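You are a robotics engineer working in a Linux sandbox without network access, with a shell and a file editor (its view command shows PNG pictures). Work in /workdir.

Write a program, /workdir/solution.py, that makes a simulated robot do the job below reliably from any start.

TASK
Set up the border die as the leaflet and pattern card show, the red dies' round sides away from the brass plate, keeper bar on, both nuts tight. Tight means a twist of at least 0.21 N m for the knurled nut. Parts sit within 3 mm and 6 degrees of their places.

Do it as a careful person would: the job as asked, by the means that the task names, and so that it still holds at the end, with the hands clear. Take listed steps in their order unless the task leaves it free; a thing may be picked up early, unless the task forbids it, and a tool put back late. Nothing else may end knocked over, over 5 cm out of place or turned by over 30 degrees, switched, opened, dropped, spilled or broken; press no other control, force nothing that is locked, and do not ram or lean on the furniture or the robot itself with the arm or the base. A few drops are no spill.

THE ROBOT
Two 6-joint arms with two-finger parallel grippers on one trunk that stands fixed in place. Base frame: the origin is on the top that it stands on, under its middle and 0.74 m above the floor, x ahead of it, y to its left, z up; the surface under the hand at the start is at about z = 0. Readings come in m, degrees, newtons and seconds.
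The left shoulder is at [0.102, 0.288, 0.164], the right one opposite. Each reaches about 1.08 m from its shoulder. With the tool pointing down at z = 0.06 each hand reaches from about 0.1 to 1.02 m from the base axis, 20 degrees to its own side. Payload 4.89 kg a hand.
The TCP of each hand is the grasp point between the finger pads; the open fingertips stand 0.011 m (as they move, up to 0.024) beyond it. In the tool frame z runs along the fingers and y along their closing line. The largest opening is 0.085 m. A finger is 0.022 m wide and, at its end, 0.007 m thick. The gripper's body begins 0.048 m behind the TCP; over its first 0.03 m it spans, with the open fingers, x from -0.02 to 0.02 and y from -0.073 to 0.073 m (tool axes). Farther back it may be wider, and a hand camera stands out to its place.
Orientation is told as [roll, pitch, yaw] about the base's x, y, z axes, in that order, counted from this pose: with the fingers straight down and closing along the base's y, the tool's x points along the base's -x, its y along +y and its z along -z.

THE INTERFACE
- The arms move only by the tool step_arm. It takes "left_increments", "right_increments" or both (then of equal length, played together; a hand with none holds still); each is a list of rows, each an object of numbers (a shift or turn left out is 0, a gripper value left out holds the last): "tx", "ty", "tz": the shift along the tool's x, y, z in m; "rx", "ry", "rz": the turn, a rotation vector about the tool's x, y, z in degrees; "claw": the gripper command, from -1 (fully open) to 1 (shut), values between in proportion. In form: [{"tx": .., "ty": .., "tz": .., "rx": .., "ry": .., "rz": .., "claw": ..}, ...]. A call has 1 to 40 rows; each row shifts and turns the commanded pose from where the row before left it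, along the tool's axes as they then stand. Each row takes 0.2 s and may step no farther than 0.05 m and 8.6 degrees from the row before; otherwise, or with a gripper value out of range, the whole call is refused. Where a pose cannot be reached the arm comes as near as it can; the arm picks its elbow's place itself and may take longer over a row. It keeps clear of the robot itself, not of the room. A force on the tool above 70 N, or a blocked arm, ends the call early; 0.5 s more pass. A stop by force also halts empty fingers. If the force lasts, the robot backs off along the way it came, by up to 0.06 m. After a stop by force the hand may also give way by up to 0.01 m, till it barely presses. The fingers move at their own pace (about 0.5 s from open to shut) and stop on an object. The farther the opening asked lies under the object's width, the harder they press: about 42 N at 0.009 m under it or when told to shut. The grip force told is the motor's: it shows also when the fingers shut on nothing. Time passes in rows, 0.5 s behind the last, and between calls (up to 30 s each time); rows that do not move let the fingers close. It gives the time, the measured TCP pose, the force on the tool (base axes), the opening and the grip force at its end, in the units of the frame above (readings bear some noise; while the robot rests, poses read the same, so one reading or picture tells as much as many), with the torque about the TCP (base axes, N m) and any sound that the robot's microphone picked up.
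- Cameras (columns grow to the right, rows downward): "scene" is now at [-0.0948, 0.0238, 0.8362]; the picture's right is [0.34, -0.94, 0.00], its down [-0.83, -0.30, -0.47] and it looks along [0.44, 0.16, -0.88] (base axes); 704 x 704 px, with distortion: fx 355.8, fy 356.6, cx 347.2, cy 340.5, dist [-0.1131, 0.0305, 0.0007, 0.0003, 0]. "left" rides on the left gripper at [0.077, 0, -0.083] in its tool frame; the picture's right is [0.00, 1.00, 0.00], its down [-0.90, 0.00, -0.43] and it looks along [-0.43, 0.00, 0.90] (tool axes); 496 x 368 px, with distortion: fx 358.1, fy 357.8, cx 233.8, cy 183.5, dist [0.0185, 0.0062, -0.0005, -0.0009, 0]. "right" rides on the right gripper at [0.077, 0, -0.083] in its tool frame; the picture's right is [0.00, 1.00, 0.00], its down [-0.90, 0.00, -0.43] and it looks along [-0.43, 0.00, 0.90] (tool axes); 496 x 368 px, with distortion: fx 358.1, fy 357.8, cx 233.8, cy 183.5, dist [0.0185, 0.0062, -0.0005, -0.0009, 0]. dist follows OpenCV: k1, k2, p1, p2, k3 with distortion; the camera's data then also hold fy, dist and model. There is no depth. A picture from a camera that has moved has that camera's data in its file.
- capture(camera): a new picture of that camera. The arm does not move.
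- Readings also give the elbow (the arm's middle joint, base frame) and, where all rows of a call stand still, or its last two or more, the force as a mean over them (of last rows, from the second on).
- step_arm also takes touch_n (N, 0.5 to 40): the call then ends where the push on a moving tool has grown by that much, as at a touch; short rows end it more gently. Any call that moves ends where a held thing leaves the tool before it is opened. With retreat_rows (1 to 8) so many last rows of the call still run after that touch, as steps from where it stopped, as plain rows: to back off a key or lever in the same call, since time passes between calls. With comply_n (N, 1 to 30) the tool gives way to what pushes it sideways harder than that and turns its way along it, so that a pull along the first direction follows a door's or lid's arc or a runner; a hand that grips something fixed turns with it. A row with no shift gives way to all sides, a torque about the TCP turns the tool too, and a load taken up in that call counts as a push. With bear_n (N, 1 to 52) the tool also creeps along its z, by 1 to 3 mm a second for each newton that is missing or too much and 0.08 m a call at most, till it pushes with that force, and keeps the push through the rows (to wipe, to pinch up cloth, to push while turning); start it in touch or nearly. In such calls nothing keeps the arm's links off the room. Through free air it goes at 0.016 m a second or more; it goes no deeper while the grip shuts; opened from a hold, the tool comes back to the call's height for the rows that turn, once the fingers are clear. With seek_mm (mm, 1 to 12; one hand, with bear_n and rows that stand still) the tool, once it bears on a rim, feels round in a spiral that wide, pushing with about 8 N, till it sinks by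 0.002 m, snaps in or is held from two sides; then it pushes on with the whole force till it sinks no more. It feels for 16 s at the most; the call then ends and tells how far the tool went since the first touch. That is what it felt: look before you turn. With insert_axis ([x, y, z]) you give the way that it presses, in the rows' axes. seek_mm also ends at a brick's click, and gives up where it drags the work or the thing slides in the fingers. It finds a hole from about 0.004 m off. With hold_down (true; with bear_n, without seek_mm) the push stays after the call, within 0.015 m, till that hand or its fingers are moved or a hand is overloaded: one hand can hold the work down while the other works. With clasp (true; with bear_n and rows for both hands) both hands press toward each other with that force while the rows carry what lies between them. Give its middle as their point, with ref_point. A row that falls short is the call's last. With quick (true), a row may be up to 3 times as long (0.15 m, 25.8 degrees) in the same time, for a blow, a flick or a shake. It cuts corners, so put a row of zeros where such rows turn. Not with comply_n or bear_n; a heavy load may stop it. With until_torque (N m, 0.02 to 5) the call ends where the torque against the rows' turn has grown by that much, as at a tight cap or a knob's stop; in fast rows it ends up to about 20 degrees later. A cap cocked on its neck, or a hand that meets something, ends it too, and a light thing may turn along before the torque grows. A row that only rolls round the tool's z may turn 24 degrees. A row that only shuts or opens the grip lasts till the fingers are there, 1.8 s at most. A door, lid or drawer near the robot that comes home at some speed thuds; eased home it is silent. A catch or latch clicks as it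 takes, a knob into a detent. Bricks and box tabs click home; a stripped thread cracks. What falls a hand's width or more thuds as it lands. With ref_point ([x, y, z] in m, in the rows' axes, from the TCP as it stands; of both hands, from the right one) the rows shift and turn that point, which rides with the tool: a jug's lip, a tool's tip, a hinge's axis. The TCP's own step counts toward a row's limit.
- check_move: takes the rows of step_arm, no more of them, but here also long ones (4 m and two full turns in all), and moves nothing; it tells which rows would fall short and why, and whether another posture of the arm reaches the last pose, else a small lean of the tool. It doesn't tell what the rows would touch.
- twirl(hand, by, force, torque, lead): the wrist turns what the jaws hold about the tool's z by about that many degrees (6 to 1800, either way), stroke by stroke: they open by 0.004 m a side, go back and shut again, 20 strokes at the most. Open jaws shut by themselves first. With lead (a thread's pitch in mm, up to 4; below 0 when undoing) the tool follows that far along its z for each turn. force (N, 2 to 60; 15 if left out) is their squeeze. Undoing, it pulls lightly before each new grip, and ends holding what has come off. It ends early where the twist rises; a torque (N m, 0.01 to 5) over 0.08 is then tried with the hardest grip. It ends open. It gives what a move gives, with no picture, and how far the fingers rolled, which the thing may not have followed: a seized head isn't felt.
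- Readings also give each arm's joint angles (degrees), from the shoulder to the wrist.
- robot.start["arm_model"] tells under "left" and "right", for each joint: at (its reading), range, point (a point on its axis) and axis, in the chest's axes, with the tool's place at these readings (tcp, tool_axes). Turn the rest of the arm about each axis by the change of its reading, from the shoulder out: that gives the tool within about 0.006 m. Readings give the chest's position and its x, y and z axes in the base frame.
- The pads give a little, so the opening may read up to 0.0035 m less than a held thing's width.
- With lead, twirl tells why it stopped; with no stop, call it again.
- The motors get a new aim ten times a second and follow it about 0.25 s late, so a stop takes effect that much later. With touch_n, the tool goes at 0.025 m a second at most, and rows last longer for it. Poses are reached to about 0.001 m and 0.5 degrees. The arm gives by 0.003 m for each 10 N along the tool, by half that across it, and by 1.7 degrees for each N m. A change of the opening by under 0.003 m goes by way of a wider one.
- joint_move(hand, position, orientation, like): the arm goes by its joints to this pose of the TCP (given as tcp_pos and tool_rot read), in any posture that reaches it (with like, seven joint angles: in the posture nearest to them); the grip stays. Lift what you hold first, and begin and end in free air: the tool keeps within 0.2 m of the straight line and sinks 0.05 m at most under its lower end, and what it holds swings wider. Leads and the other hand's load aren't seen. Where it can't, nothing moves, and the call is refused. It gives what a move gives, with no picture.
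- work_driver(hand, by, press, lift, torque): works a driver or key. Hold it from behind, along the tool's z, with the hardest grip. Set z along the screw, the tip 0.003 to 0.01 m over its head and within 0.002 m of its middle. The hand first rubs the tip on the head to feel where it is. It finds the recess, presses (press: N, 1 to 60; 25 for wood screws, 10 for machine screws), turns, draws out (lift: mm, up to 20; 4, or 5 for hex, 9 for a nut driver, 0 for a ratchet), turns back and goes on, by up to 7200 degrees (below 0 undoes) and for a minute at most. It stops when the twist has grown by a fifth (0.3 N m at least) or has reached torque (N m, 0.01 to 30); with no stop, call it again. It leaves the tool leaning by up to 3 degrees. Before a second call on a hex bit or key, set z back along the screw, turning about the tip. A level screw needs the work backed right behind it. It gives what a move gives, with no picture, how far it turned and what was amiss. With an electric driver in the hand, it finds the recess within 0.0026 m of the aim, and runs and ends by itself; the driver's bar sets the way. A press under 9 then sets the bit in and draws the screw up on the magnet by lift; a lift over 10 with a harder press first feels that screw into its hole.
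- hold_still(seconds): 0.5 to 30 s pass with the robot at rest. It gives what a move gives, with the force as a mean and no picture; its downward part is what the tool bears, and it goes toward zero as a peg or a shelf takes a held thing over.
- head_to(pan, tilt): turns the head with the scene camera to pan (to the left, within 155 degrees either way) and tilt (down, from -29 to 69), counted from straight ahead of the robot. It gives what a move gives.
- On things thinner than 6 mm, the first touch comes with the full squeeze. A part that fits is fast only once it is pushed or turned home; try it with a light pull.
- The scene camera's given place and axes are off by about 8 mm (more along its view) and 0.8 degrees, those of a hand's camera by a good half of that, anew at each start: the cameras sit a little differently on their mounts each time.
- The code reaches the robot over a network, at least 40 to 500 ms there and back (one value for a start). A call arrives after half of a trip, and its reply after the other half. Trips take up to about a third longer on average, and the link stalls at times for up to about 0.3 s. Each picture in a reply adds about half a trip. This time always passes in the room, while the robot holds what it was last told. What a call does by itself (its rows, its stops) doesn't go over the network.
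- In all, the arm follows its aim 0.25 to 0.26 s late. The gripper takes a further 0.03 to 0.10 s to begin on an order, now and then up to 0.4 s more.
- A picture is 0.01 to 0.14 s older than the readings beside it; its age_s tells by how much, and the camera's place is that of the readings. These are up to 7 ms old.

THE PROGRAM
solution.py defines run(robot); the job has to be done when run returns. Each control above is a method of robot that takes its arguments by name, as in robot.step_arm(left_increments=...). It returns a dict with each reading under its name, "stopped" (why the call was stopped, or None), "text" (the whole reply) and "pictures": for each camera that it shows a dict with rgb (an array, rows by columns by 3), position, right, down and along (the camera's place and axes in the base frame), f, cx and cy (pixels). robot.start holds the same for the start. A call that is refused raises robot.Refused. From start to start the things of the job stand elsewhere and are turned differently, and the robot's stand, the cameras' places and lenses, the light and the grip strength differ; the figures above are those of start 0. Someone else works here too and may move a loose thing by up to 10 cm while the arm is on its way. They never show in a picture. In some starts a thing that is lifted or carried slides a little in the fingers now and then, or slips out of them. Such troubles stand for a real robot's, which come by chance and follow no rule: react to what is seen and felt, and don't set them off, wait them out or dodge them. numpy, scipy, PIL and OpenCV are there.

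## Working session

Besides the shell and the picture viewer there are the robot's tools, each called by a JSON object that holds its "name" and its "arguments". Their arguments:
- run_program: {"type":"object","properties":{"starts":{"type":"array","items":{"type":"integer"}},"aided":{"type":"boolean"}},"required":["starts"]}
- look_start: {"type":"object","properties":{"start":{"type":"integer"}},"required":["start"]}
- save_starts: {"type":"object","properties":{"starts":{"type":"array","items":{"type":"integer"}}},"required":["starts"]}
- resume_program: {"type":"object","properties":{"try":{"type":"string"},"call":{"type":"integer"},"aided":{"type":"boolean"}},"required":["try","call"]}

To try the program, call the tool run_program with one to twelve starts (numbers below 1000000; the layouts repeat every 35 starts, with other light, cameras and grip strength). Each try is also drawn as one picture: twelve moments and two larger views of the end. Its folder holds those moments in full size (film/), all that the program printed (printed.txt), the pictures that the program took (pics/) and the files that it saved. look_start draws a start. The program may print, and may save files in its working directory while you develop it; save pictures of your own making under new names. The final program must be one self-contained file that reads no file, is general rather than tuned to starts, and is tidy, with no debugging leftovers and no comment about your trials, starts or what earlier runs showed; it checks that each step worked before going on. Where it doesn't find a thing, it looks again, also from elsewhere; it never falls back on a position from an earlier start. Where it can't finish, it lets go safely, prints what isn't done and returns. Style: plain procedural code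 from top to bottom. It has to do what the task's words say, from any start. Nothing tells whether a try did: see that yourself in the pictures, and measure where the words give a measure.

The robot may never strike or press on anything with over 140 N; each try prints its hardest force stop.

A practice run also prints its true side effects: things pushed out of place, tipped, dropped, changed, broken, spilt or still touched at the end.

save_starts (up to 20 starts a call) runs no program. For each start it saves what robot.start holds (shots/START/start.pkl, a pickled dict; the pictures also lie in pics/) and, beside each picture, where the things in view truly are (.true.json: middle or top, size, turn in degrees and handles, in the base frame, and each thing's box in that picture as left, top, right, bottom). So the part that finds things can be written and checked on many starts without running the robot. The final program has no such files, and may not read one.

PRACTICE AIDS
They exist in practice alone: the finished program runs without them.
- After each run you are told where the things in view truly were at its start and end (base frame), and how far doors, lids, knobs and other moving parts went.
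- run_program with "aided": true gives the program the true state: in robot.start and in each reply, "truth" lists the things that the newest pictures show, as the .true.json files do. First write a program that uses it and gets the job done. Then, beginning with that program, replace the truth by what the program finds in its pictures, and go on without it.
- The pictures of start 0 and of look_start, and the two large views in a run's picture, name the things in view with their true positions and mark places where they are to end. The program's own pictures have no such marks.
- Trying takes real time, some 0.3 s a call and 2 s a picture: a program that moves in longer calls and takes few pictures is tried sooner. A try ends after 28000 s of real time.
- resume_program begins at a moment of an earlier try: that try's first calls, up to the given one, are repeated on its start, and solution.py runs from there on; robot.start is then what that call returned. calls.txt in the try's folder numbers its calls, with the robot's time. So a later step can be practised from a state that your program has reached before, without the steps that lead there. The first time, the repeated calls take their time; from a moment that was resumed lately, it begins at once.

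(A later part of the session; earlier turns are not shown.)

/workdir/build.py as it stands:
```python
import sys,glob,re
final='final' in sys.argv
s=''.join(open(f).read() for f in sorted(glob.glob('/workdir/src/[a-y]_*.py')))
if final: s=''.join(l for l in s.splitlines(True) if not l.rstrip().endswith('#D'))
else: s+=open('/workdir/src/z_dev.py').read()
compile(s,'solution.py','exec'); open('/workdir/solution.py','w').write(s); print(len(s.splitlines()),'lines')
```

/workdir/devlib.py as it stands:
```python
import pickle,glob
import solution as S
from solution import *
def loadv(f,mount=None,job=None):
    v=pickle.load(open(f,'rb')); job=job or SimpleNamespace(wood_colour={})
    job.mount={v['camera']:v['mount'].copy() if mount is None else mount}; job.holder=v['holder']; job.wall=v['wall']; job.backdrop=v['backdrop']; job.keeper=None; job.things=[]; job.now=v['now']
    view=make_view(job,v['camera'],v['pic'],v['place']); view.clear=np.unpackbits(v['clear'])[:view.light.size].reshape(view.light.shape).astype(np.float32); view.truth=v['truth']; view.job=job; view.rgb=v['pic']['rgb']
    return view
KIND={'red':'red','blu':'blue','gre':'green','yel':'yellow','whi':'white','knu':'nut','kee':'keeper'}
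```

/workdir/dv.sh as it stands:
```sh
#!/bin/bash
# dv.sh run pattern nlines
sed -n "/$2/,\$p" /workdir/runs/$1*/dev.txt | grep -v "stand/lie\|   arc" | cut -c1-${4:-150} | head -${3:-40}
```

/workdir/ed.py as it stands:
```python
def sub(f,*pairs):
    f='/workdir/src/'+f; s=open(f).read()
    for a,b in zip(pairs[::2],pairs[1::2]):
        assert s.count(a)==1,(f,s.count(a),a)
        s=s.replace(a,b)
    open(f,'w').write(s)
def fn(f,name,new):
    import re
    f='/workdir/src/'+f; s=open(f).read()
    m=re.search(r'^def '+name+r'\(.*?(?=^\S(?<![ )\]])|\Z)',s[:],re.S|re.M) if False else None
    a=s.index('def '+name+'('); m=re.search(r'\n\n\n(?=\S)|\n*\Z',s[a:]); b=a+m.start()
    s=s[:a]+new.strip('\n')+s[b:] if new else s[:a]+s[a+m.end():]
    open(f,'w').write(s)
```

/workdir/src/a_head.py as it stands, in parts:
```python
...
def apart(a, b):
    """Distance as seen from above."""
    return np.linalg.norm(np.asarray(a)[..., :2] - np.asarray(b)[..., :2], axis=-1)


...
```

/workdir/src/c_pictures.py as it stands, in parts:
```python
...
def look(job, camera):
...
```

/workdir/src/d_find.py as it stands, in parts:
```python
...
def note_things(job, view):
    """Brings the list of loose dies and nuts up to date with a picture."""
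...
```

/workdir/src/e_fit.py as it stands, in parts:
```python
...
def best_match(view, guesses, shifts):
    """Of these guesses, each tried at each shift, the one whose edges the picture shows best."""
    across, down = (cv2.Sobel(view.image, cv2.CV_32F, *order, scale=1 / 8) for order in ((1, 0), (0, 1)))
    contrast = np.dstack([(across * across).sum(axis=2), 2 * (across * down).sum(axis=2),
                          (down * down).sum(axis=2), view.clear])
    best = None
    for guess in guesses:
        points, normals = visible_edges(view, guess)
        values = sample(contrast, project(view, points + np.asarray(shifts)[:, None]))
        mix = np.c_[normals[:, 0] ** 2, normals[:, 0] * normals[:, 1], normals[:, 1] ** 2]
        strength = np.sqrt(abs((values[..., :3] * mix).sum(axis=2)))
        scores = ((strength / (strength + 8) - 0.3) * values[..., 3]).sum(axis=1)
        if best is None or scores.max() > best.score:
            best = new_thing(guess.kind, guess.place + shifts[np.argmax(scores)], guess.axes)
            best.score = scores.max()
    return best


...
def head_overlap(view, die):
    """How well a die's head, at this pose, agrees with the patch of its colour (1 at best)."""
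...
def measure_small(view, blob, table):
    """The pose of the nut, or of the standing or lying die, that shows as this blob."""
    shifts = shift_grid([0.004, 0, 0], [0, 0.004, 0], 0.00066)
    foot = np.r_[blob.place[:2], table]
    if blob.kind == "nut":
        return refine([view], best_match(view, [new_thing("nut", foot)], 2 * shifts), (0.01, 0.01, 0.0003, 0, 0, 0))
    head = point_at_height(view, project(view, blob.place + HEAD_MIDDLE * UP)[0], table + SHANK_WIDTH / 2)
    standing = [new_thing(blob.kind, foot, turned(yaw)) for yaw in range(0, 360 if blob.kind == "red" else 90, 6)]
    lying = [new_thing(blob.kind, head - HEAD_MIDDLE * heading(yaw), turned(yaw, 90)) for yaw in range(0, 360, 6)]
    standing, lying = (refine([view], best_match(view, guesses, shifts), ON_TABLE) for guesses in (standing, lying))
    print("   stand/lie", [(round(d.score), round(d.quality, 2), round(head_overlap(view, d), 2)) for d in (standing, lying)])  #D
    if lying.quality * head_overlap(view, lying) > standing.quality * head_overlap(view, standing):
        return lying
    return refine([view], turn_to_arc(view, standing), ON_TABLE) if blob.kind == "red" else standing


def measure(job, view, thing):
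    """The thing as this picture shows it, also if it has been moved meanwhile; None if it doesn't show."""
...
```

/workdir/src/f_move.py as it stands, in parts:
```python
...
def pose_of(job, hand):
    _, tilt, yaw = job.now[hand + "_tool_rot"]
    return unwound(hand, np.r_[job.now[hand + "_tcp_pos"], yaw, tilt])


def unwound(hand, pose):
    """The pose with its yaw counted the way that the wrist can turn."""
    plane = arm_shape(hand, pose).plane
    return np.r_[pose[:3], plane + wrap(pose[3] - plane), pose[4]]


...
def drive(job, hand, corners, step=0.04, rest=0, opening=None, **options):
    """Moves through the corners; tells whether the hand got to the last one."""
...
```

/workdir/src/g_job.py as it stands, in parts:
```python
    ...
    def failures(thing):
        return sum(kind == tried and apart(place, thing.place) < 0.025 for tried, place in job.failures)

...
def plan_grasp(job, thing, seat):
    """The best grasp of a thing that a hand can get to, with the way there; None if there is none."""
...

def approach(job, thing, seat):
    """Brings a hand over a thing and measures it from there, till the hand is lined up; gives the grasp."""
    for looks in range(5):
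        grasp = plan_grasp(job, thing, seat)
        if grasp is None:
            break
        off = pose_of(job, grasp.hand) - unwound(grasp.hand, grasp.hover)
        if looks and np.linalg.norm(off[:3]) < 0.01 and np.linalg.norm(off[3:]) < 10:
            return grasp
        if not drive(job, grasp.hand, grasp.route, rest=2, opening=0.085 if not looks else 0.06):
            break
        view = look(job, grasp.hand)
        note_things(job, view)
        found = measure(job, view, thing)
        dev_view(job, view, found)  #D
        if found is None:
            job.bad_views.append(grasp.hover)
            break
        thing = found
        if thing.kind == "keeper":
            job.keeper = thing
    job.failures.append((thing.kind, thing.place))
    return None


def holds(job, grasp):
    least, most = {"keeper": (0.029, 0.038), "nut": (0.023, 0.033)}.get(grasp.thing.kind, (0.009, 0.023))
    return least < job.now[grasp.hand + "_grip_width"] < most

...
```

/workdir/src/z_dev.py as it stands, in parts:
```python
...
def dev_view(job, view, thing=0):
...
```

View /workdir/v/a.png

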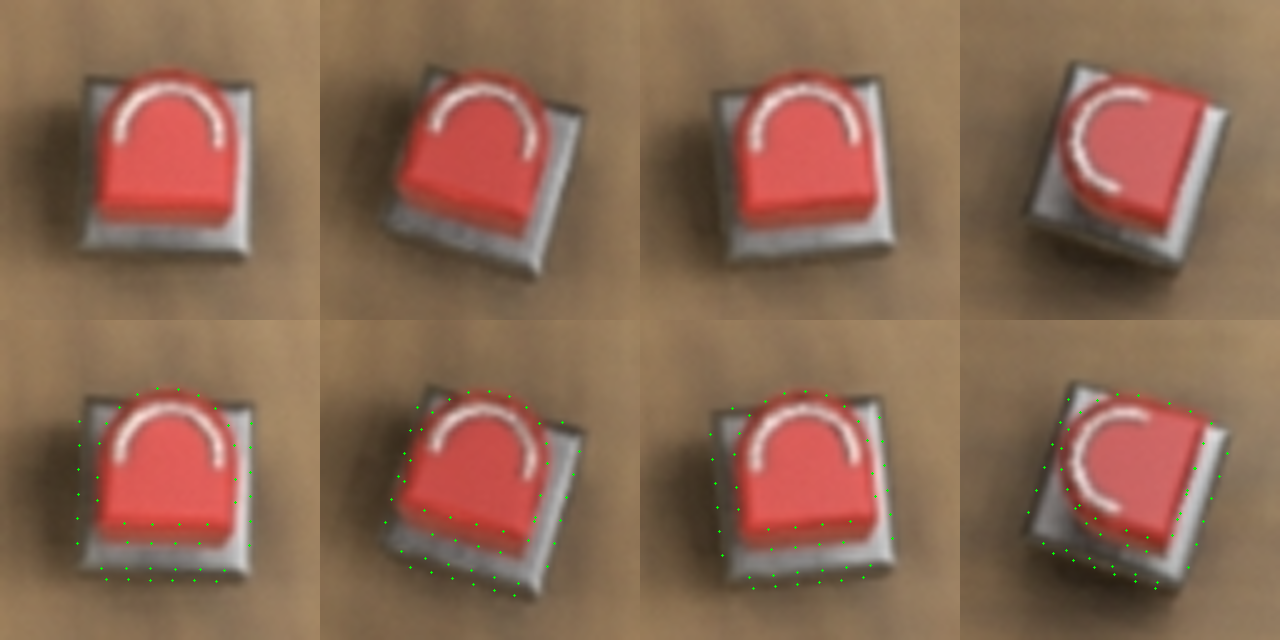

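```bash
cd /workdir && python - <<'EOF'
from ed import *
sub('e_fit.py','''        strength = np.sqrt(abs((values[..., :3] * mix).sum(axis=2)))
        scores = ((strength / (strength + 8) - 0.3) * values[..., 3]).sum(axis=1)
''','''        aligned, total = (values[..., :3] * mix).sum(axis=2), values[..., 0] + values[..., 2] + 1e-6
        strength = np.sqrt(abs(aligned))
        scores = (((aligned / total) ** 4 * strength / (strength + 8) - 0.25) * values[..., 3]).sum(axis=1)
''')
EOF
python build.py && python t6.py 010 011 012; head -30 t2.py t3.py t4.py t5.py | cut -c1-200
```

```text
1295 lines
red 0 8 32 pos med/max 0.48 9.2 yaw rms/max 1.3 5.7 q min/med 0.33 0.44
red 15 25 15 pos med/max 0.5 0.8 yaw rms/max 0.9 1.2 q min/med 0.58 0.66
red 25 90 8 pos med/max 0.76 0.9 yaw rms/max 0.7 0.9 q min/med 0.57 0.66
other 15 25 27 pos med/max 0.4 0.8 yaw rms/max 0.4 1.5 q min/med 0.59 0.74
3 bad of 82
runs/012_start1/v261.pkl red [ 6.15  0.25 -4.92  0.39  1.    0.    0.21]
runs/012_start1/v271.pkl red [6.29 9.23 4.39 0.4  0.   0.   0.21]
runs/012_start1/v300.pkl red [6.17 0.68 5.71 0.4  1.   0.   0.21]
==> t2.py <==
import pickle,glob,time
from solution import *
job=SimpleNamespace(wood_colour={},mount={'right':np.load('fix1.npy')})
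V=[pickle.load(open(f,'rb')) for f in sorted(glob.glob('runs/005_start1/s*.pkl'))]
out=[]
for i,v in enumerate(V):
    p=v['pic']; view=make_view(job,'right',p,p['position'])
    for kind in('red','blue','green','yellow','nut'):
        for b in find_blobs(view,kind):
            t=time.time(); m=measure_small(view,b,-.0014); print(i,kind,m.place.round(4),round(yaw_of(m),1),m.axes[2,2].round(1),round(m.quality,2),'dist',np.linalg.norm(camera_of(view)[0]-m.place).ro

==> t3.py <==
import pickle,glob,time
from solution import *
job=SimpleNamespace(wood_colour={},mount={'right':np.load('fix1.npy')})
V=[pickle.load(open(f,'rb')) for f in sorted(glob.glob('runs/005_start1/s*.pkl'))]
out=[];o2=[]
for i in (0,1,2,3,4,5,6,11,12,16):
    p=V[i]['pic']; view=make_view(job,'right',p,p['position'])
    d=new_thing('red',[.3969,.064,-.0014],turned(-56))
    g=np.linspace(-.012,.012,145); X,Y=np.meshgrid(g,-g)
    P=d.place+np.dstack([X,Y,0*X+.05])@d.axes.T
    im=sample(view.image,project(view,P))[...,::-1].astype(np.uint8).copy()
    cv2.rectangle(im,(30,30),(114,114),(0,255,0),1); out.append(im)
    u=project(view,d.place+[0,0,.025])[0].astype(int); c=cv2.resize(cv2.getRectSubPix(p['rgb'][:,:,::-1].copy(),(100,100),(float(u[0]),float(u[1]))),(145,145),interpolation=cv2.INTER_CUBIC); o2.append
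cv2.imwrite('v/a.png',np.vstack([np.hstack(out),np.hstack(o2)]))

==> t4.py <==
import pickle
from solution import *
for s in range(35):
    st=pickle.load(open(f'shots/{s}/start.pkl','rb')); job=SimpleNamespace(wood_colour={},mount={c:np.zeros(6) for c in('scene','left','right')})
    p=st['pictures']['scene']; v=make_view(job,'scene',p,p['position']); h=find_holder(v); note_wall(job,v)
    if h: h=measure_bar(v,h,0); print(s,h.place[:2].round(3),round(yaw_of(h)),round(h.quality,2),'wall',round(job.wall,2),'stud r',round(min(apart(point_of(h,x),BASE[k]) for x in(-.152,.152) for k in 

==> t5.py <==
from devlib import *
import sys
obs={}
for f in sorted(glob.glob('runs/010_start1/v*.pkl')+glob.glob('runs/011_start1/v*.pkl')):
    v=loadv(f)
    if v.camera=='scene' or not v.mount.any(): continue
    for t in v.truth:
        k=KIND.get(t['name'][:3]); c=np.array(t['centre'])
        if k in PATTERN and abs(c[2]-.025)<.001 and np.linalg.norm(camera_of(v)[0]-c)<.24:
            u=project(v,c)[0]
            if 60<u[0]<430 and 40<u[1]<260: obs.setdefault((k,*c[:2],t['yaw']),[]).append(v)
def models(q):
    sw,st,hw,ht,lw,lt=q; half=hw/2
    dee=np.array([[-half,-half],[half,-half]]+[heading(a)[:2]*half for a in range(0,181,18)])
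    sh=prism_edges(box_outline(sw,sw),0,st,.00301)
    for k in PATTERN: MODELS[k]=np.array(sh+prism_edges(dee if k=='red' else box_outline(hw,hw),lt,ht,.00301))
q=np.array([.02,.0235,.014,.0495,.014,.0245])
dies=[(new_thing(k[0],[k[1],k[2],-.0004],turned(k[3])),V) for k,V in obs.items()]; print([len(V) for d,V in dies])
for it in range(6):
    models(q); J=[];r=[];Q=[]
    for d,V in dies:
        refine(V,d,(.01,.01,0,0,0,.2)); Q.append(round(d.quality,2))
        for v in V:
            models(q); P,n=visible_edges(v,d); o,ok,_=edge_offsets(v,P,n,2.5); cols=[]
            for k in range(6):
                qq=q.copy(); qq[k]+=1e-8; models(qq); P2,_=visible_edges(v,d); cols.append(((project(v,P2)-project(v,P))*n).sum(1)/1e-8)
            J.append(np.array(cols).T[ok]); r.append(o[ok])
        models(q)
    J=np.vstack(J); r=np.concatenate(r)
    q=q+least_squares(lambda x:np.r_[J@x-r,x*100],np.zeros(6),loss='cauchy',f_scale=.5,x_scale=1e-3).x; print((q*1e3).round(2),np.median(abs(r)).round(2),Q)
```

```bash
cd /workdir && python - <<'EOF'
from ed import *
sub('e_fit.py','if lying.quality * head_overlap(view, lying) > standing.quality * head_overlap(view, standing):','if lying.score * head_overlap(view, lying) > 1.2 * standing.score * head_overlap(view, standing):')
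fn('g_job.py','approach','''
def approach(job, thing, seat):
    """Brings a hand over a thing and measures it from there, till the hand is lined up; gives the grasp."""
    steady = False
    for looks in range(5):
        grasp = plan_grasp(job, thing, seat)
        if grasp is None:
            break
        off = pose_of(job, grasp.hand) - unwound(grasp.hand, grasp.hover)
        if looks and np.linalg.norm(off[:3]) < 0.01 and np.linalg.norm(off[3:]) < 10:
            return grasp
        if not drive(job, grasp.hand, grasp.route, rest=2, opening=0.085 if not looks else 0.06):
            break
        view = look(job, grasp.hand)
        note_things(job, view)
        found = measure(job, view, thing)
        dev_view(job, view, found)  #D
        if found is None:
            job.bad_views.append(grasp.hover)
            break
        if steady and apart(found.place, thing.place) < 0.003:
            return grasp
        steady, thing = thing.measured, found
        if thing.kind == "keeper":
            job.keeper = thing
    job.failures.append((thing.kind, thing.place))
    return None
''')
sub('e_fit.py','[(round(d.score), round(d.quality, 2)','[(round(d.score, 1), round(d.quality, 2)')
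EOF
python build.py && python t6.py 010 011 012
```

```text
1298 lines
red 0 8 32 pos med/max 0.48 1.7 yaw rms/max 1.3 5.7 q min/med 0.33 0.44
red 15 25 15 pos med/max 0.5 0.8 yaw rms/max 0.9 1.2 q min/med 0.58 0.66
red 25 90 8 pos med/max 0.76 0.9 yaw rms/max 0.7 0.9 q min/med 0.57 0.66
other 15 25 27 pos med/max 0.4 0.8 yaw rms/max 0.4 1.5 q min/med 0.59 0.74
3 bad of 82
runs/012_start1/v261.pkl red [ 6.15  0.25 -4.92  0.39  1.    0.    0.21]
runs/012_start1/v271.pkl red [6.29 0.77 4.21 0.33 1.   0.   0.21]
runs/012_start1/v300.pkl red [6.17 0.68 5.71 0.4  1.   0.   0.21]
```

{"name": "run_program", "arguments": {"starts": [1], "aided": true}}

```text
start 1: the program ran to its end; ended at 701 s after 433 calls; force stops 0; side effects: none; picture: runs/013_start1/film.png
truly, at the start (base frame, m): red scale die middle [0.396, 0.064, 0.025], turned -57.0 degrees; yellow dot die middle [0.473, -0.252, 0.025], turned -148.0 degrees; red scale die middle [0.169, -0.047, 0.025], turned -114.0 degrees; blue ring die middle [0.206, 0.073, 0.025], turned -8.0 degrees; green star die middle [0.068, 0.07, 0.025], turned -56.0 degrees; blue ring die middle [0.347, -0.274, 0.025], turned -144.0 degrees; red scale die middle [0.15, -0.246, 0.025], turned 163.0 degrees; yellow dot die middle [0.11, 0.127, 0.025], turned 28.0 degrees; red scale die middle [0.279, -0.425, 0.025], turned 151.0 degrees; keeper bar middle [0.461, -0.05, 0.005], turned -84.0 degrees; knurled nut middle [0.409, 0.197, 0.007], turned 113.0 degrees; knurled nut middle [0.228, -0.172, 0.007], turned -139.0 degrees; die leaflet middle [0.634, 0.05, 0.133], turned -88.0 degrees; pattern card middle [0.48, -0.475, 0.05], turned -100.0 degrees; white line die middle [0.32, -0.32, 0.025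], turned -96.0 degrees
truly, at the end (base frame, m): red scale die middle [0.325, 0.054, 0.035], turned -90.0 degrees; yellow dot die middle [0.325, -0.081, 0.035], turned 180.0 degrees; red scale die middle [0.325, -0.054, 0.035], turned -90.0 degrees; blue ring die middle [0.325, 0.027, 0.035], turned 0.0 degrees; green star die middle [0.325, 0.0, 0.035], turned 0.0 degrees; blue ring die middle [0.325, -0.027, 0.035], turned -90.0 degrees; red scale die middle [0.325, 0.108, 0.035], turned -90.0 degrees; yellow dot die middle [0.325, 0.081, 0.035], turned 0.0 degrees; red scale die middle [0.325, -0.108, 0.035], turned -90.0 degrees; keeper bar middle [0.325, 0.0, 0.039], turned -90.0 degrees; knurled nut middle [0.325, -0.152, 0.051], turned -88.0 degrees; knurled nut middle [0.325, 0.152, 0.051], turned 102.0 degrees
calls 433 cpu 19 []
```

```bash
cd /workdir && ./dv.sh 013 "== keeper" 60 330; grep twirl runs/013*/log.txt | cut -c1-420
```

```text
== keeper bar 368.1
  plan keeper right [ 0.46  -0.049  0.026 96.     0.   ] 0.19 True True
   measured keeper [ 0.4613 -0.0501 -0.0005] -84.2 up 1.0 q 0.74
   vs truth #358 [ 0.3 -0.1 -0.5] yaw -0.2 tilt 0
  plan keeper right [ 0.461 -0.05   0.025 95.789  0.   ] 0.17 True True
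  took 0.0338 [0.0001 0.     0.0262] [-0.9, -0.4, 0.8]
  hold [-1.6 -0.   0.4] [-0. -1.  0.] q 0.58 0.0338
   vs truth #372 [ 0.  -0.2 -0.5] yaw 0.1 tilt 0
  lowered 0.3 [ 0.4 -0.9  0.3  0.1  0. ] True [0.7, -0.2, -2.3]
== nut 1 389.9
  plan nut right [ 0.227 -0.171  0.027  0.     0.   ] 0.99 True True
   measured nut [ 0.228  -0.1715 -0.0006] 0.0 up 1.0 q 0.65
   vs truth #379 [-0.   0.5 -1.1] yaw -41.0 tilt 0
  plan nut right [ 0.228 -0.171  0.026  0.     0.   ] 0.7 True True
  took 0.0301 [0.0001 0.     0.0271] [-1.9, -1.7, 6.9]
  hold [-2.2  0.1  2.5] [ 0.  -0.6  0. ] q 0.51 0.0301
   vs truth #394 [ 2.1  0.4 -3. ] yaw -41.2 tilt 0
  lowered 14.5 [ 0.2  1.9 14.5  0.2  0. ] True [-1.0, -0.4, 0.7]
  felt 4.8 ): it sank and bears again, or is held from two sides; the com
  twirl 1.8 None [0.01, 0.03, 0.02] ngers rolled: 1000.0
strokes: 7
  twirl 0.1 None [0.01, -0.02, 0.01] ngers rolled: 900.0
strokes: 6
== nut 2 538.6
  plan nut left [  0.405   0.194   0.027 345.      0.   ] 0.53 True True
   measured nut [ 0.4088  0.1963 -0.0009] 0.0 up 1.0 q 0.78
   vs truth #406 [-0.2 -0.7 -1.4] yaw -23.0 tilt 0
  plan nut left [  0.409   0.196   0.026 345.      0.   ] 0.0 True True
  took 0.0297 [-0.0004 -0.      0.0268] [1.2, -0.1, 0.1]
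  hold [-1.5 -0.1  1.4] [-0.   0.1  0. ] q 0.6 0.0291
   vs truth #423 [ 2.3 -0.  -2.1] yaw -33.0 tilt 0
  lowered 7.4 [ 0.7 -0.   7.4  0.1  0.2] True [1.0, -0.1, 0.9]
  felt 6.4 : it sank and bears again, or is held from two sides; the comm
  twirl 2.7 None [-0.04, 0.0, 0.04] ngers rolled: 1080.0
strokes: 7
  twirl 0.5 None [-0.01, -0.01, -0.03] ngers rolled: 920.0
strokes: 6
398 twirl right t=476.3 [0.3248, 0.1526, 0.0748] [0.9, -0.2, -100.6] F[-0.2, -0.2, 0.3] M[0.01, 0.03, 0.02] w=0.0449 g=0.1 {'hand': 'right', 'by': 1080, 'lead': 1.25, 'torque': 0.32} None | ngers rolled: 1000.0
399 twirl right t=536.1 [0.3249, 0.1517, 0.0731] [0.2, -0.6, -100.7] F[-1.2, -0.1, 0.1] M[0.01, -0.02, 0.01] w=0.0451 g=0.2 {'hand': 'right', 'by': 1080, 'lead': 1.25, 'torque': 0.32} None | ngers rolled: 900.0
428 twirl left t=633.3 [0.3243, -0.1518, 0.0727] [0.4, 1.1, 179.9] F[0.5, 0.4, -0.6] M[-0.04, 0.0, 0.04] w=0.0424 g=0.1 {'hand': 'left', 'by': 1080, 'lead': 1.25, 'torque': 0.32} None | ngers rolled: 1080.0
429 twirl left t=692.4 [0.3243, -0.1516, 0.0705] [0.5, 1.0, 159.9] F[0.3, -0.5, 0.5] M[-0.01, -0.01, -0.03] w=0.0424 g=0.0 {'hand': 'left', 'by': 1080, 'lead': 1.25, 'torque': 0.32} None | ngers rolled: 920.0
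```

View /workdir/runs/013_start1/film.png

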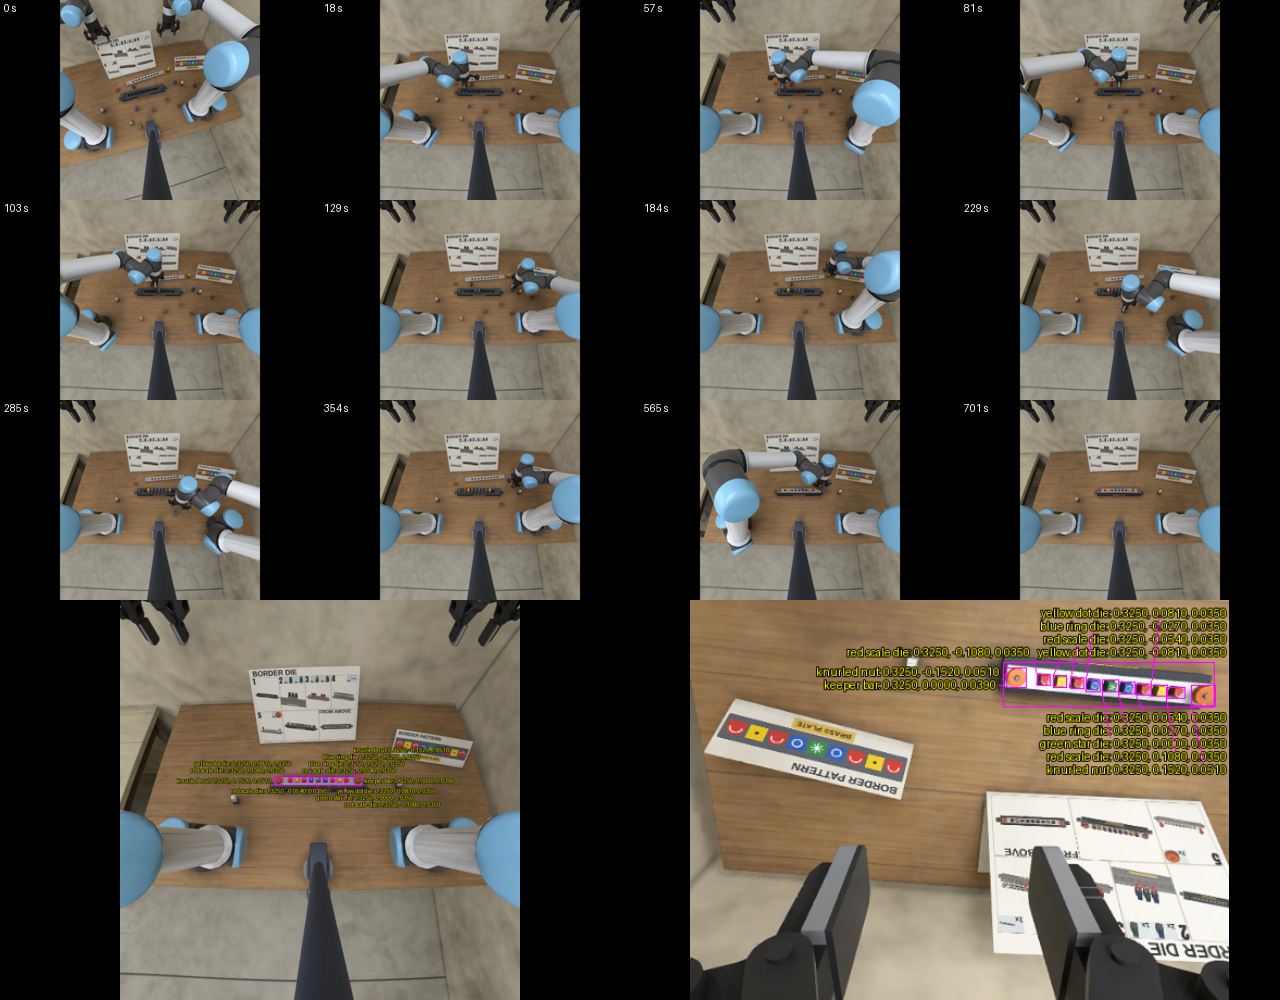

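```bash
cd /workdir && grep -n "twirl" runs/013*/calls.txt | cut -c1-200; cat > solution.py <<'EOF'
def run(robot):
    for i, (by, tq) in enumerate(((720, .32), (720, .32), (360, .32), (90, .32))):
        r = robot.twirl(hand="left", by=by, lead=1.25, torque=tq)
        print(r["time"], r["left_tcp_pos"], r["left_tool_rot"], r["left_moment"], r["stopped"], "|", r["text"].split("head pan")[1][22:], [k for k in r if "left" not in k and "right" not in k])
EOF
```

```text
398:398 476.3 s twirl
399:399 536.1 s twirl
428:428 633.3 s twirl
429:429 692.4 s twirl
```

{"name": "resume_program", "arguments": {"try": "013_start1", "call": 429}}

```text
start 1: the program ran to its end; ended at 801 s after 4 calls; force stops 0; side effects: none; picture: runs/014_start1/film.png
truly, at the start (base frame, m): red scale die middle [0.396, 0.064, 0.025], turned -57.0 degrees; yellow dot die middle [0.473, -0.252, 0.025], turned -148.0 degrees; red scale die middle [0.169, -0.047, 0.025], turned -114.0 degrees; blue ring die middle [0.206, 0.073, 0.025], turned -8.0 degrees; green star die middle [0.068, 0.07, 0.025], turned -56.0 degrees; blue ring die middle [0.347, -0.274, 0.025], turned -144.0 degrees; red scale die middle [0.15, -0.246, 0.025], turned 163.0 degrees; yellow dot die middle [0.11, 0.127, 0.025], turned 28.0 degrees; red scale die middle [0.279, -0.425, 0.025], turned 151.0 degrees; keeper bar middle [0.461, -0.05, 0.005], turned -84.0 degrees; knurled nut middle [0.409, 0.197, 0.007], turned 113.0 degrees; knurled nut middle [0.228, -0.172, 0.007], turned -139.0 degrees; die leaflet middle [0.634, 0.05, 0.133], turned -88.0 degrees; pattern card middle [0.48, -0.475, 0.05], turned -100.0 degrees; white line die middle [0.32, -0.32, 0.025], turned -96.0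 degrees
truly, at the end (base frame, m): red scale die middle [0.325, 0.054, 0.035], turned -90.0 degrees; yellow dot die middle [0.325, -0.081, 0.035], turned 180.0 degrees; red scale die middle [0.325, -0.054, 0.035], turned -90.0 degrees; blue ring die middle [0.325, 0.027, 0.035], turned 0.0 degrees; green star die middle [0.325, 0.0, 0.035], turned 0.0 degrees; blue ring die middle [0.325, -0.027, 0.035], turned -90.0 degrees; red scale die middle [0.325, 0.108, 0.035], turned -90.0 degrees; yellow dot die middle [0.325, 0.081, 0.035], turned 0.0 degrees; red scale die middle [0.325, -0.108, 0.035], turned -90.0 degrees; keeper bar middle [0.325, 0.0, 0.039], turned -90.0 degrees; knurled nut middle [0.325, -0.152, 0.051], turned 101.0 degrees; knurled nut middle [0.325, 0.152, 0.051], turned 102.0 degrees; white line die middle [0.32, -0.32, 0.025], turned -96.0 degrees; die leaflet middle [0.634, 0.05, 0.133], turned -88.0 degrees; pattern card middle [0.48, -0.475, 0.05], turned -100.0 degrees
716.4 [0.3249, -0.1516, 0.0704] [0.8, 0.4, -146.8] [0.0, 0.0, -0.01] the twist at the wrist rose to the torque asked for | ngers rolled: 148.0
strokes: 3
stopped: the twist at the wrist rose to the torque asked for ['stopped', 'text', 'time', 'chest position', 'chest axes', 'head pan, tilt', 'fingers rolled', 'strokes', 'pictures']
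768.5 [0.3253, -0.1516, 0.0701] [-0.5, -0.7, 32.5] [0.01, 0.02, 0.03] the twist at the wrist rose to the torque asked for | ngers rolled: 276.0
strokes: 7
stopped: the twist at the wrist rose to the torque asked for ['stopped', 'text', 'time', 'chest position', 'chest axes', 'head pan, tilt', 'fingers rolled', 'strokes', 'pictures']
789.6 [0.3248, -0.1519, 0.0699] [0.8, 0.9, -146.8] [0.03, -0.03, 0.02] None | ngers rolled: 360.0
strokes: 3 ['stopped', 'text', 'time', 'chest position', 'chest axes', 'head pan, tilt', 'fingers rolled', 'strokes', 'pictures']
800.7 [0.3251, -0.1519, 0.0699] [0.4, 1.0, -147.5] [0.01, 0.0, 0.0] the twist at the wrist rose to the torque asked for | ngers rolled: 1.0
strokes: 2
stopped: the twist at the wrist rose to the torque asked for ['stopped', 'text', 'time', 'chest position', 'chest axes', 'head pan, tilt', 'fingers rolled', 'strokes', 'pictures']
```

```bash
cd /workdir && cat > solution.py <<'EOF'
import numpy as np
def run(robot):
    def nut():
        r = robot.capture(camera="left")
        return [(t["centre"][2], t["yaw"]) for t in r["truth"] if t["name"][:3] == "knu" and t["centre"][1] < 0]
    print(nut())
    r = robot.twirl(hand="left", by=720, lead=1.25, torque=.32)
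    print(r["time"], r["left_tool_rot"], r["left_joint angles"], r["stopped"], r["fingers rolled"], r["strokes"], nut())
    r = robot.step_arm(left_increments=[{"rz": -20}] * 4)
    r = robot.step_arm(left_increments=[{"claw": 1}])
    print(r["left_grip_width"], r["left_finger_force"], r["left_moment"], r["left_ft_force"], nut())
    for i in range(16):
        r = robot.step_arm(left_increments=[{"rz": 1}] * (1 if i < 6 else 3) + [{}] * 3)
        print(r["left_tool_rot"], r["left_moment"], r["left_ft_force"], r["stopped"], nut(), r["text"].split("head pan")[1][22:])
EOF
```

```text
(no output)
```

{"name": "resume_program", "arguments": {"try": "013_start1", "call": 429, "aided": true}}

```text
start 1: the program ran to its end; ended at 746 s after 38 calls; force stops 0; side effects: die nut is still touched; picture: runs/015_start1/film.png
truly, at the start (base frame, m): red scale die middle [0.396, 0.064, 0.025], turned -57.0 degrees; yellow dot die middle [0.473, -0.252, 0.025], turned -148.0 degrees; red scale die middle [0.169, -0.047, 0.025], turned -114.0 degrees; blue ring die middle [0.206, 0.073, 0.025], turned -8.0 degrees; green star die middle [0.068, 0.07, 0.025], turned -56.0 degrees; blue ring die middle [0.347, -0.274, 0.025], turned -144.0 degrees; red scale die middle [0.15, -0.246, 0.025], turned 163.0 degrees; yellow dot die middle [0.11, 0.127, 0.025], turned 28.0 degrees; red scale die middle [0.279, -0.425, 0.025], turned 151.0 degrees; keeper bar middle [0.461, -0.05, 0.005], turned -84.0 degrees; knurled nut middle [0.409, 0.197, 0.007], turned 113.0 degrees; knurled nut middle [0.228, -0.172, 0.007], turned -139.0 degrees; die leaflet middle [0.634, 0.05, 0.133], turned -88.0 degrees; pattern card middle [0.48, -0.475, 0.05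], turned -100.0 degrees; white line die middle [0.32, -0.32, 0.025], turned -96.0 degrees
truly, at the end (base frame, m): red scale die middle [0.325, 0.054, 0.035], turned -90.0 degrees; yellow dot die middle [0.325, -0.081, 0.035], turned 180.0 degrees; red scale die middle [0.325, -0.054, 0.035], turned -90.0 degrees; blue ring die middle [0.325, 0.027, 0.035], turned 0.0 degrees; green star die middle [0.325, 0.0, 0.035], turned 0.0 degrees; blue ring die middle [0.325, -0.027, 0.035], turned -90.0 degrees; red scale die middle [0.325, 0.108, 0.035], turned -90.0 degrees; yellow dot die middle [0.325, 0.081, 0.035], turned 0.0 degrees; red scale die middle [0.325, -0.108, 0.035], turned -90.0 degrees; keeper bar middle [0.325, 0.0, 0.039], turned -90.0 degrees; knurled nut middle [0.325, -0.152, 0.051], turned 104.0 degrees; knurled nut middle [0.325, 0.152, 0.051], turned 102.0 degrees; white line die middle [0.32, -0.32, 0.025], turned -96.0 degrees; die leaflet middle [0.634, 0.05, 0.133], turned -88.0 degrees; pattern card middle [0.48, -0.475, 0.05], turned -100.0 degrees
[(0.051, -88.0)]
715.7 [0.8, 0.3, -143.7] [53.0, 27.4, 0.0, 98.7, 126.9, 90.3, -90.7] the twist at the wrist rose to the torque asked for 148.0 3 [(0.051, 105.0)]
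0.0291 21.5 [0.04, -0.01, 0.03] [-2.4, -1.8, 0.8] [(0.051, 105.0)]
[0.5, -1.1, -64.3] [-0.07, 0.04, 0.19] [-1.2, -3.1, 0.0] None [(0.051, 104.0)] 
[0.5, -0.8, -65.7] [-0.03, 0.06, 0.24] [-1.1, -0.1, 0.2] None [(0.051, 104.0)] 
[0.3, -0.8, -66.4] [0.01, -0.03, 0.17] [-3.6, 0.0, 0.3] None [(0.051, 104.0)] 
[0.4, -1.0, -67.5] [-0.02, 0.07, 0.15] [0.3, -0.2, 1.0] None [(0.051, 104.0)] 
[0.4, -1.0, -68.6] [0.04, -0.1, 0.17] [-0.6, -0.3, 0.6] None [(0.051, 104.0)] 
[0.4, -0.6, -69.5] [0.0, 0.03, 0.22] [0.0, -0.6, 0.0] None [(0.051, 104.0)] 
[0.3, -0.7, -72.7] [-0.01, 0.15, 0.12] [0.2, -0.2, 0.7] None [(0.051, 104.0)] 
[0.5, -0.9, -75.6] [-0.1, 0.09, 0.11] [-0.7, -0.1, -0.5] None [(0.051, 104.0)] 
[0.3, -0.6, -78.9] [-0.04, 0.16, 0.03] [-4.4, 0.8, 1.7] None [(0.051, 104.0)] 
[0.6, -0.8, -81.7] [0.02, 0.03, 0.08] [-1.0, -0.3, 0.0] None [(0.051, 104.0)] 
[0.5, -0.8, -84.5] [0.0, 0.07, 0.07] [0.0, 1.6, 0.2] None [(0.051, 104.0)] 
[0.4, -0.6, -87.9] [-0.03, 0.15, -0.06] [-3.1, 0.3, -0.3] None [(0.051, 104.0)] 
[0.8, -0.6, -90.8] [0.0, 0.1, -0.04] [0.0, -1.1, 0.6] None [(0.051, 104.0)] 
[0.6, -0.6, -93.9] [-0.04, 0.06, -0.12] [-0.3, -0.3, 1.2] None [(0.051, 104.0)] 
[0.7, -0.6, -97.1] [0.0, 0.23, -0.04] [1.4, 0.6, 0.0] None [(0.051, 104.0)] 
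[0.6, -0.6, -99.3] [0.09, 0.2, 0.16] [0.7, -1.1, -0.4] None [(0.051, 104.0)]
```

```bash
cd /workdir && cat > solution.py <<'EOF'
import numpy as np
def run(robot):
    def nut():
        r = robot.capture(camera="left")
        return [t["yaw"] for t in r["truth"] if t["name"][:3] == "knu" and t["centre"][1] < 0]
    r = robot.step_arm(left_increments=[{"claw": 1}])
    print(r["left_grip_width"], r["left_finger_force"], r["left_moment"], r["left_joint angles"], nut(), robot.start["arm_model"]["left"] if "arm_model" in robot.start else "")
    r = robot.step_arm(left_increments=[{"rz": 10, "tz": .00003}] * 13+[{}]*3)
    print(r["left_tool_rot"][2], r["left_grip_width"], r["left_moment"], nut())
    for i in range(22):
        r = robot.step_arm(left_increments=[{"rz": 2.5}] + [{}] * 5)
        print(r["left_tool_rot"][2], r["left_grip_width"], r["left_moment"][2], nut())
    robot.step_arm(left_increments=[{"claw": 0}])
    for f, tq in ((15, .26), (60, .32), (60, .4), (60, .5)):
        r = robot.twirl(hand="left", by=90, lead=1.25, torque=tq, force=f)
        print(f, tq, r["time"], r["left_tool_rot"], r["stopped"], r["fingers rolled"], r["strokes"], nut(), r["text"].split("strokes")[1])
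EOF
```

```text
(no output)
```

{"name": "resume_program", "arguments": {"try": "013_start1", "call": 429, "aided": true}}

```text
start 1: the program ran to its end; ended at 805 s after 57 calls; force stops 0; side effects: none; picture: runs/016_start1/film.png
truly, at the start (base frame, m): red scale die middle [0.396, 0.064, 0.025], turned -57.0 degrees; yellow dot die middle [0.473, -0.252, 0.025], turned -148.0 degrees; red scale die middle [0.169, -0.047, 0.025], turned -114.0 degrees; blue ring die middle [0.206, 0.073, 0.025], turned -8.0 degrees; green star die middle [0.068, 0.07, 0.025], turned -56.0 degrees; blue ring die middle [0.347, -0.274, 0.025], turned -144.0 degrees; red scale die middle [0.15, -0.246, 0.025], turned 163.0 degrees; yellow dot die middle [0.11, 0.127, 0.025], turned 28.0 degrees; red scale die middle [0.279, -0.425, 0.025], turned 151.0 degrees; keeper bar middle [0.461, -0.05, 0.005], turned -84.0 degrees; knurled nut middle [0.409, 0.197, 0.007], turned 113.0 degrees; knurled nut middle [0.228, -0.172, 0.007], turned -139.0 degrees; die leaflet middle [0.634, 0.05, 0.133], turned -88.0 degrees; pattern card middle [0.48, -0.475, 0.05], turned -100.0 degrees; white line die middle [0.32, -0.32, 0.025], turned -96.0 degrees
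truly, at the end (base frame, m): red scale die middle [0.325, 0.054, 0.035], turned -90.0 degrees; yellow dot die middle [0.325, -0.081, 0.035], turned 180.0 degrees; red scale die middle [0.325, -0.054, 0.035], turned -90.0 degrees; blue ring die middle [0.325, 0.027, 0.035], turned 0.0 degrees; green star die middle [0.325, 0.0, 0.035], turned 0.0 degrees; blue ring die middle [0.325, -0.027, 0.035], turned -90.0 degrees; red scale die middle [0.325, 0.108, 0.035], turned -90.0 degrees; yellow dot die middle [0.325, 0.081, 0.035], turned 0.0 degrees; red scale die middle [0.325, -0.108, 0.035], turned -90.0 degrees; keeper bar middle [0.325, 0.0, 0.039], turned -90.0 degrees; knurled nut middle [0.325, -0.152, 0.051], turned 103.0 degrees; knurled nut middle [0.325, 0.152, 0.051], turned 102.0 degrees; white line die middle [0.32, -0.32, 0.025], turned -96.0 degrees; die leaflet middle [0.634, 0.05, 0.133], turned -88.0 degrees; pattern card middle [0.48, -0.475, 0.05], turned -100.0 degrees
0.0276 21.6 [0.01, -0.03, 0.01] [53.0, 27.2, 0.0, 98.9, 127.2, 90.2, -147.2] [-88.0] {'at': [10.34, 11.81, 0.0, 80.34, 92.15, 90.0, 10.34], 'range': [[-170.0, 170.0], [-95.0, 112.0], [0.0, 0.0], [2.0, 164.0], [-66.0, 273.0], [-170.0, 170.0], [-175.0, 175.0]], 'point': [[0.06, 0.42, 0.0], [0.0352, 0.2842, 0.0], [0.0352, 0.2842, 0.0], [0.1443, 0.3975, 0.416], [0.5297, 0.3272, 0.4014], [0.5069, 0.2023, 0.4014], [0.6053, 0.1843, 0.3014]], 'axis': [[0.0, 0.0, -1.0], [0.1795, 0.9838, 0.0], [0.0, 0.0, 0.0], [0.1795, 0.9838, 0.0], [-0.1795, -0.9838, 0.0], [0.9838, -0.1795, 0.0], [0.0, 0.0001, 1.0]], 'slides': [False, False, False, False, False, False, False], 'tcp': [0.6053, 0.1843, 0.1593], 'tool_axes': [[-1.0, 0.0, 0.0], [0.0, 1.0, -0.0001], [0.0, -0.0001, -1.0]]}
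131.2 0.0276 [-0.17, 0.1, 0.04] [-116.0]
131.2 0.0276 0.03 [-116.0]
131.1 0.0276 0.04 [-116.0]
131.0 0.0276 0.04 [-116.0]
131.0 0.0283 0.02 [-116.0]
130.5 0.0283 0.0 [-117.0]
130.5 0.0283 0.02 [-117.0]
130.3 0.0275 0.03 [-117.0]
129.9 0.0275 0.05 [-118.0]
129.9 0.0275 0.05 [-118.0]
129.9 0.0275 0.06 [-118.0]
129.6 0.0275 0.04 [-118.0]
129.4 0.0275 0.05 [-118.0]
129.4 0.0275 0.05 [-118.0]
128.9 0.028 -0.06 [-119.0]
129.1 0.028 -0.03 [-118.0]
129.1 0.028 0.03 [-118.0]
129.1 0.028 -0.01 [-118.0]
129.1 0.028 -0.03 [-118.0]
129.1 0.028 -0.03 [-118.0]
129.1 0.028 0.0 [-118.0]
129.1 0.028 -0.02 [-118.0]
129.1 0.028 0.01 [-118.0]
15 0.26 754.0 [-3.3, 3.1, 159.5] None 90.0 2 [157.0] : 2
60 0.32 777.0 [0.9, 4.5, -142.0] the twist at the wrist rose to the torque asked for 32.0 2 [106.0] : 2
stopped: the twist at the wrist rose to the torque asked for
60 0.4 789.6 [0.4, 4.5, -145.9] the twist at the wrist rose to the torque asked for 1.0 2 [104.0] : 2
stopped: the twist at the wrist rose to the torque asked for
60 0.5 805.3 [-1.8, 4.3, -175.0] None 90.0 2 [103.0] : 2
```

```bash
cd /workdir && cat > solution.py <<'EOF'
import numpy as np
def run(robot):
    def nut():
        r = robot.capture(camera="left")
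        return [t["yaw"] for t in r["truth"] if t["name"][:3] == "knu" and t["centre"][1] < 0]
    robot.step_arm(left_increments=[{"rz": -20}] * 9+[{}]*3)
    r = robot.step_arm(left_increments=[{"claw": 1}])
    r = robot.step_arm(left_increments=[{"rz": 10, "tz": .00003}] * 14+[{}]*3)
    print(r["left_tool_rot"][2], r["left_grip_width"], r["left_moment"], nut())
    for i in range(30):
        r = robot.step_arm(left_increments=[{"rz": 1.5}] + [{}] * 5)
        print(r["left_tool_rot"][2], r["left_grip_width"], r["left_moment"][2], nut(), end="; ")
EOF
```

```text
(no output)
```

{"name": "resume_program", "arguments": {"try": "013_start1", "call": 429, "aided": true}}

```text
start 1: the program ran to its end; ended at 758 s after 64 calls; force stops 0; side effects: die nut is still touched; picture: runs/017_start1/film.png
truly, at the start (base frame, m): red scale die middle [0.396, 0.064, 0.025], turned -57.0 degrees; yellow dot die middle [0.473, -0.252, 0.025], turned -148.0 degrees; red scale die middle [0.169, -0.047, 0.025], turned -114.0 degrees; blue ring die middle [0.206, 0.073, 0.025], turned -8.0 degrees; green star die middle [0.068, 0.07, 0.025], turned -56.0 degrees; blue ring die middle [0.347, -0.274, 0.025], turned -144.0 degrees; red scale die middle [0.15, -0.246, 0.025], turned 163.0 degrees; yellow dot die middle [0.11, 0.127, 0.025], turned 28.0 degrees; red scale die middle [0.279, -0.425, 0.025], turned 151.0 degrees; keeper bar middle [0.461, -0.05, 0.005], turned -84.0 degrees; knurled nut middle [0.409, 0.197, 0.007], turned 113.0 degrees; knurled nut middle [0.228, -0.172, 0.007], turned -139.0 degrees; die leaflet middle [0.634, 0.05, 0.133], turned -88.0 degrees; pattern card middle [0.48, -0.475, 0.05], turned -100.0 degrees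; white line die middle [0.32, -0.32, 0.025], turned -96.0 degrees
truly, at the end (base frame, m): red scale die middle [0.325, 0.054, 0.035], turned -90.0 degrees; yellow dot die middle [0.325, -0.081, 0.035], turned 180.0 degrees; red scale die middle [0.325, -0.054, 0.035], turned -90.0 degrees; blue ring die middle [0.325, 0.027, 0.035], turned 0.0 degrees; green star die middle [0.325, 0.0, 0.035], turned 0.0 degrees; blue ring die middle [0.325, -0.027, 0.035], turned -90.0 degrees; red scale die middle [0.325, 0.108, 0.035], turned -90.0 degrees; yellow dot die middle [0.325, 0.081, 0.035], turned 0.0 degrees; red scale die middle [0.325, -0.108, 0.035], turned -90.0 degrees; keeper bar middle [0.325, 0.0, 0.039], turned -90.0 degrees; knurled nut middle [0.325, -0.152, 0.051], turned 103.0 degrees; knurled nut middle [0.325, 0.152, 0.051], turned 102.0 degrees; white line die middle [0.32, -0.32, 0.025], turned -96.0 degrees; die leaflet middle [0.634, 0.05, 0.133], turned -88.0 degrees; pattern card middle [0.48, -0.475, 0.05], turned -100.0 degrees
-160.1 0.0277 [0.09, -0.08, 0.01] [133.0]
-161.8 0.0277 0.01 [131.0]; -163.0 0.0277 0.0 [130.0]; -164.8 0.0277 0.04 [128.0]; -165.9 0.0277 0.04 [127.0]; -167.4 0.0277 0.0 [125.0]; -169.0 0.0277 0.02 [124.0]; -170.5 0.0277 0.02 [122.0]; -172.0 0.0277 0.03 [121.0]; -173.4 0.0277 0.08 [119.0]; -175.0 0.0277 0.12 [118.0]; -176.5 0.0277 0.02 [116.0]; -178.0 0.0277 0.07 [115.0]; -179.3 0.0277 0.14 [113.0]; 179.1 0.0277 0.06 [112.0]; 177.8 0.0277 0.15 [111.0]; 176.1 0.0277 0.13 [109.0]; 174.6 0.0279 0.16 [108.0]; 173.4 0.0279 0.21 [107.0]; 171.7 0.0279 0.29 [106.0]; 170.2 0.0279 0.31 [104.0]; 169.0 0.0279 0.25 [104.0]; 167.2 0.0285 0.21 [104.0]; 165.9 0.0285 0.21 [104.0]; 164.3 0.029 0.24 [103.0]; 162.9 0.029 0.23 [103.0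]; 161.1 0.0294 0.15 [103.0]; 159.6 0.0294 0.16 [103.0]; 158.4 0.0296 0.24 [103.0]; 156.7 0.0296 0.17 [103.0]; 155.3 0.0296 0.22 [103.0];
```

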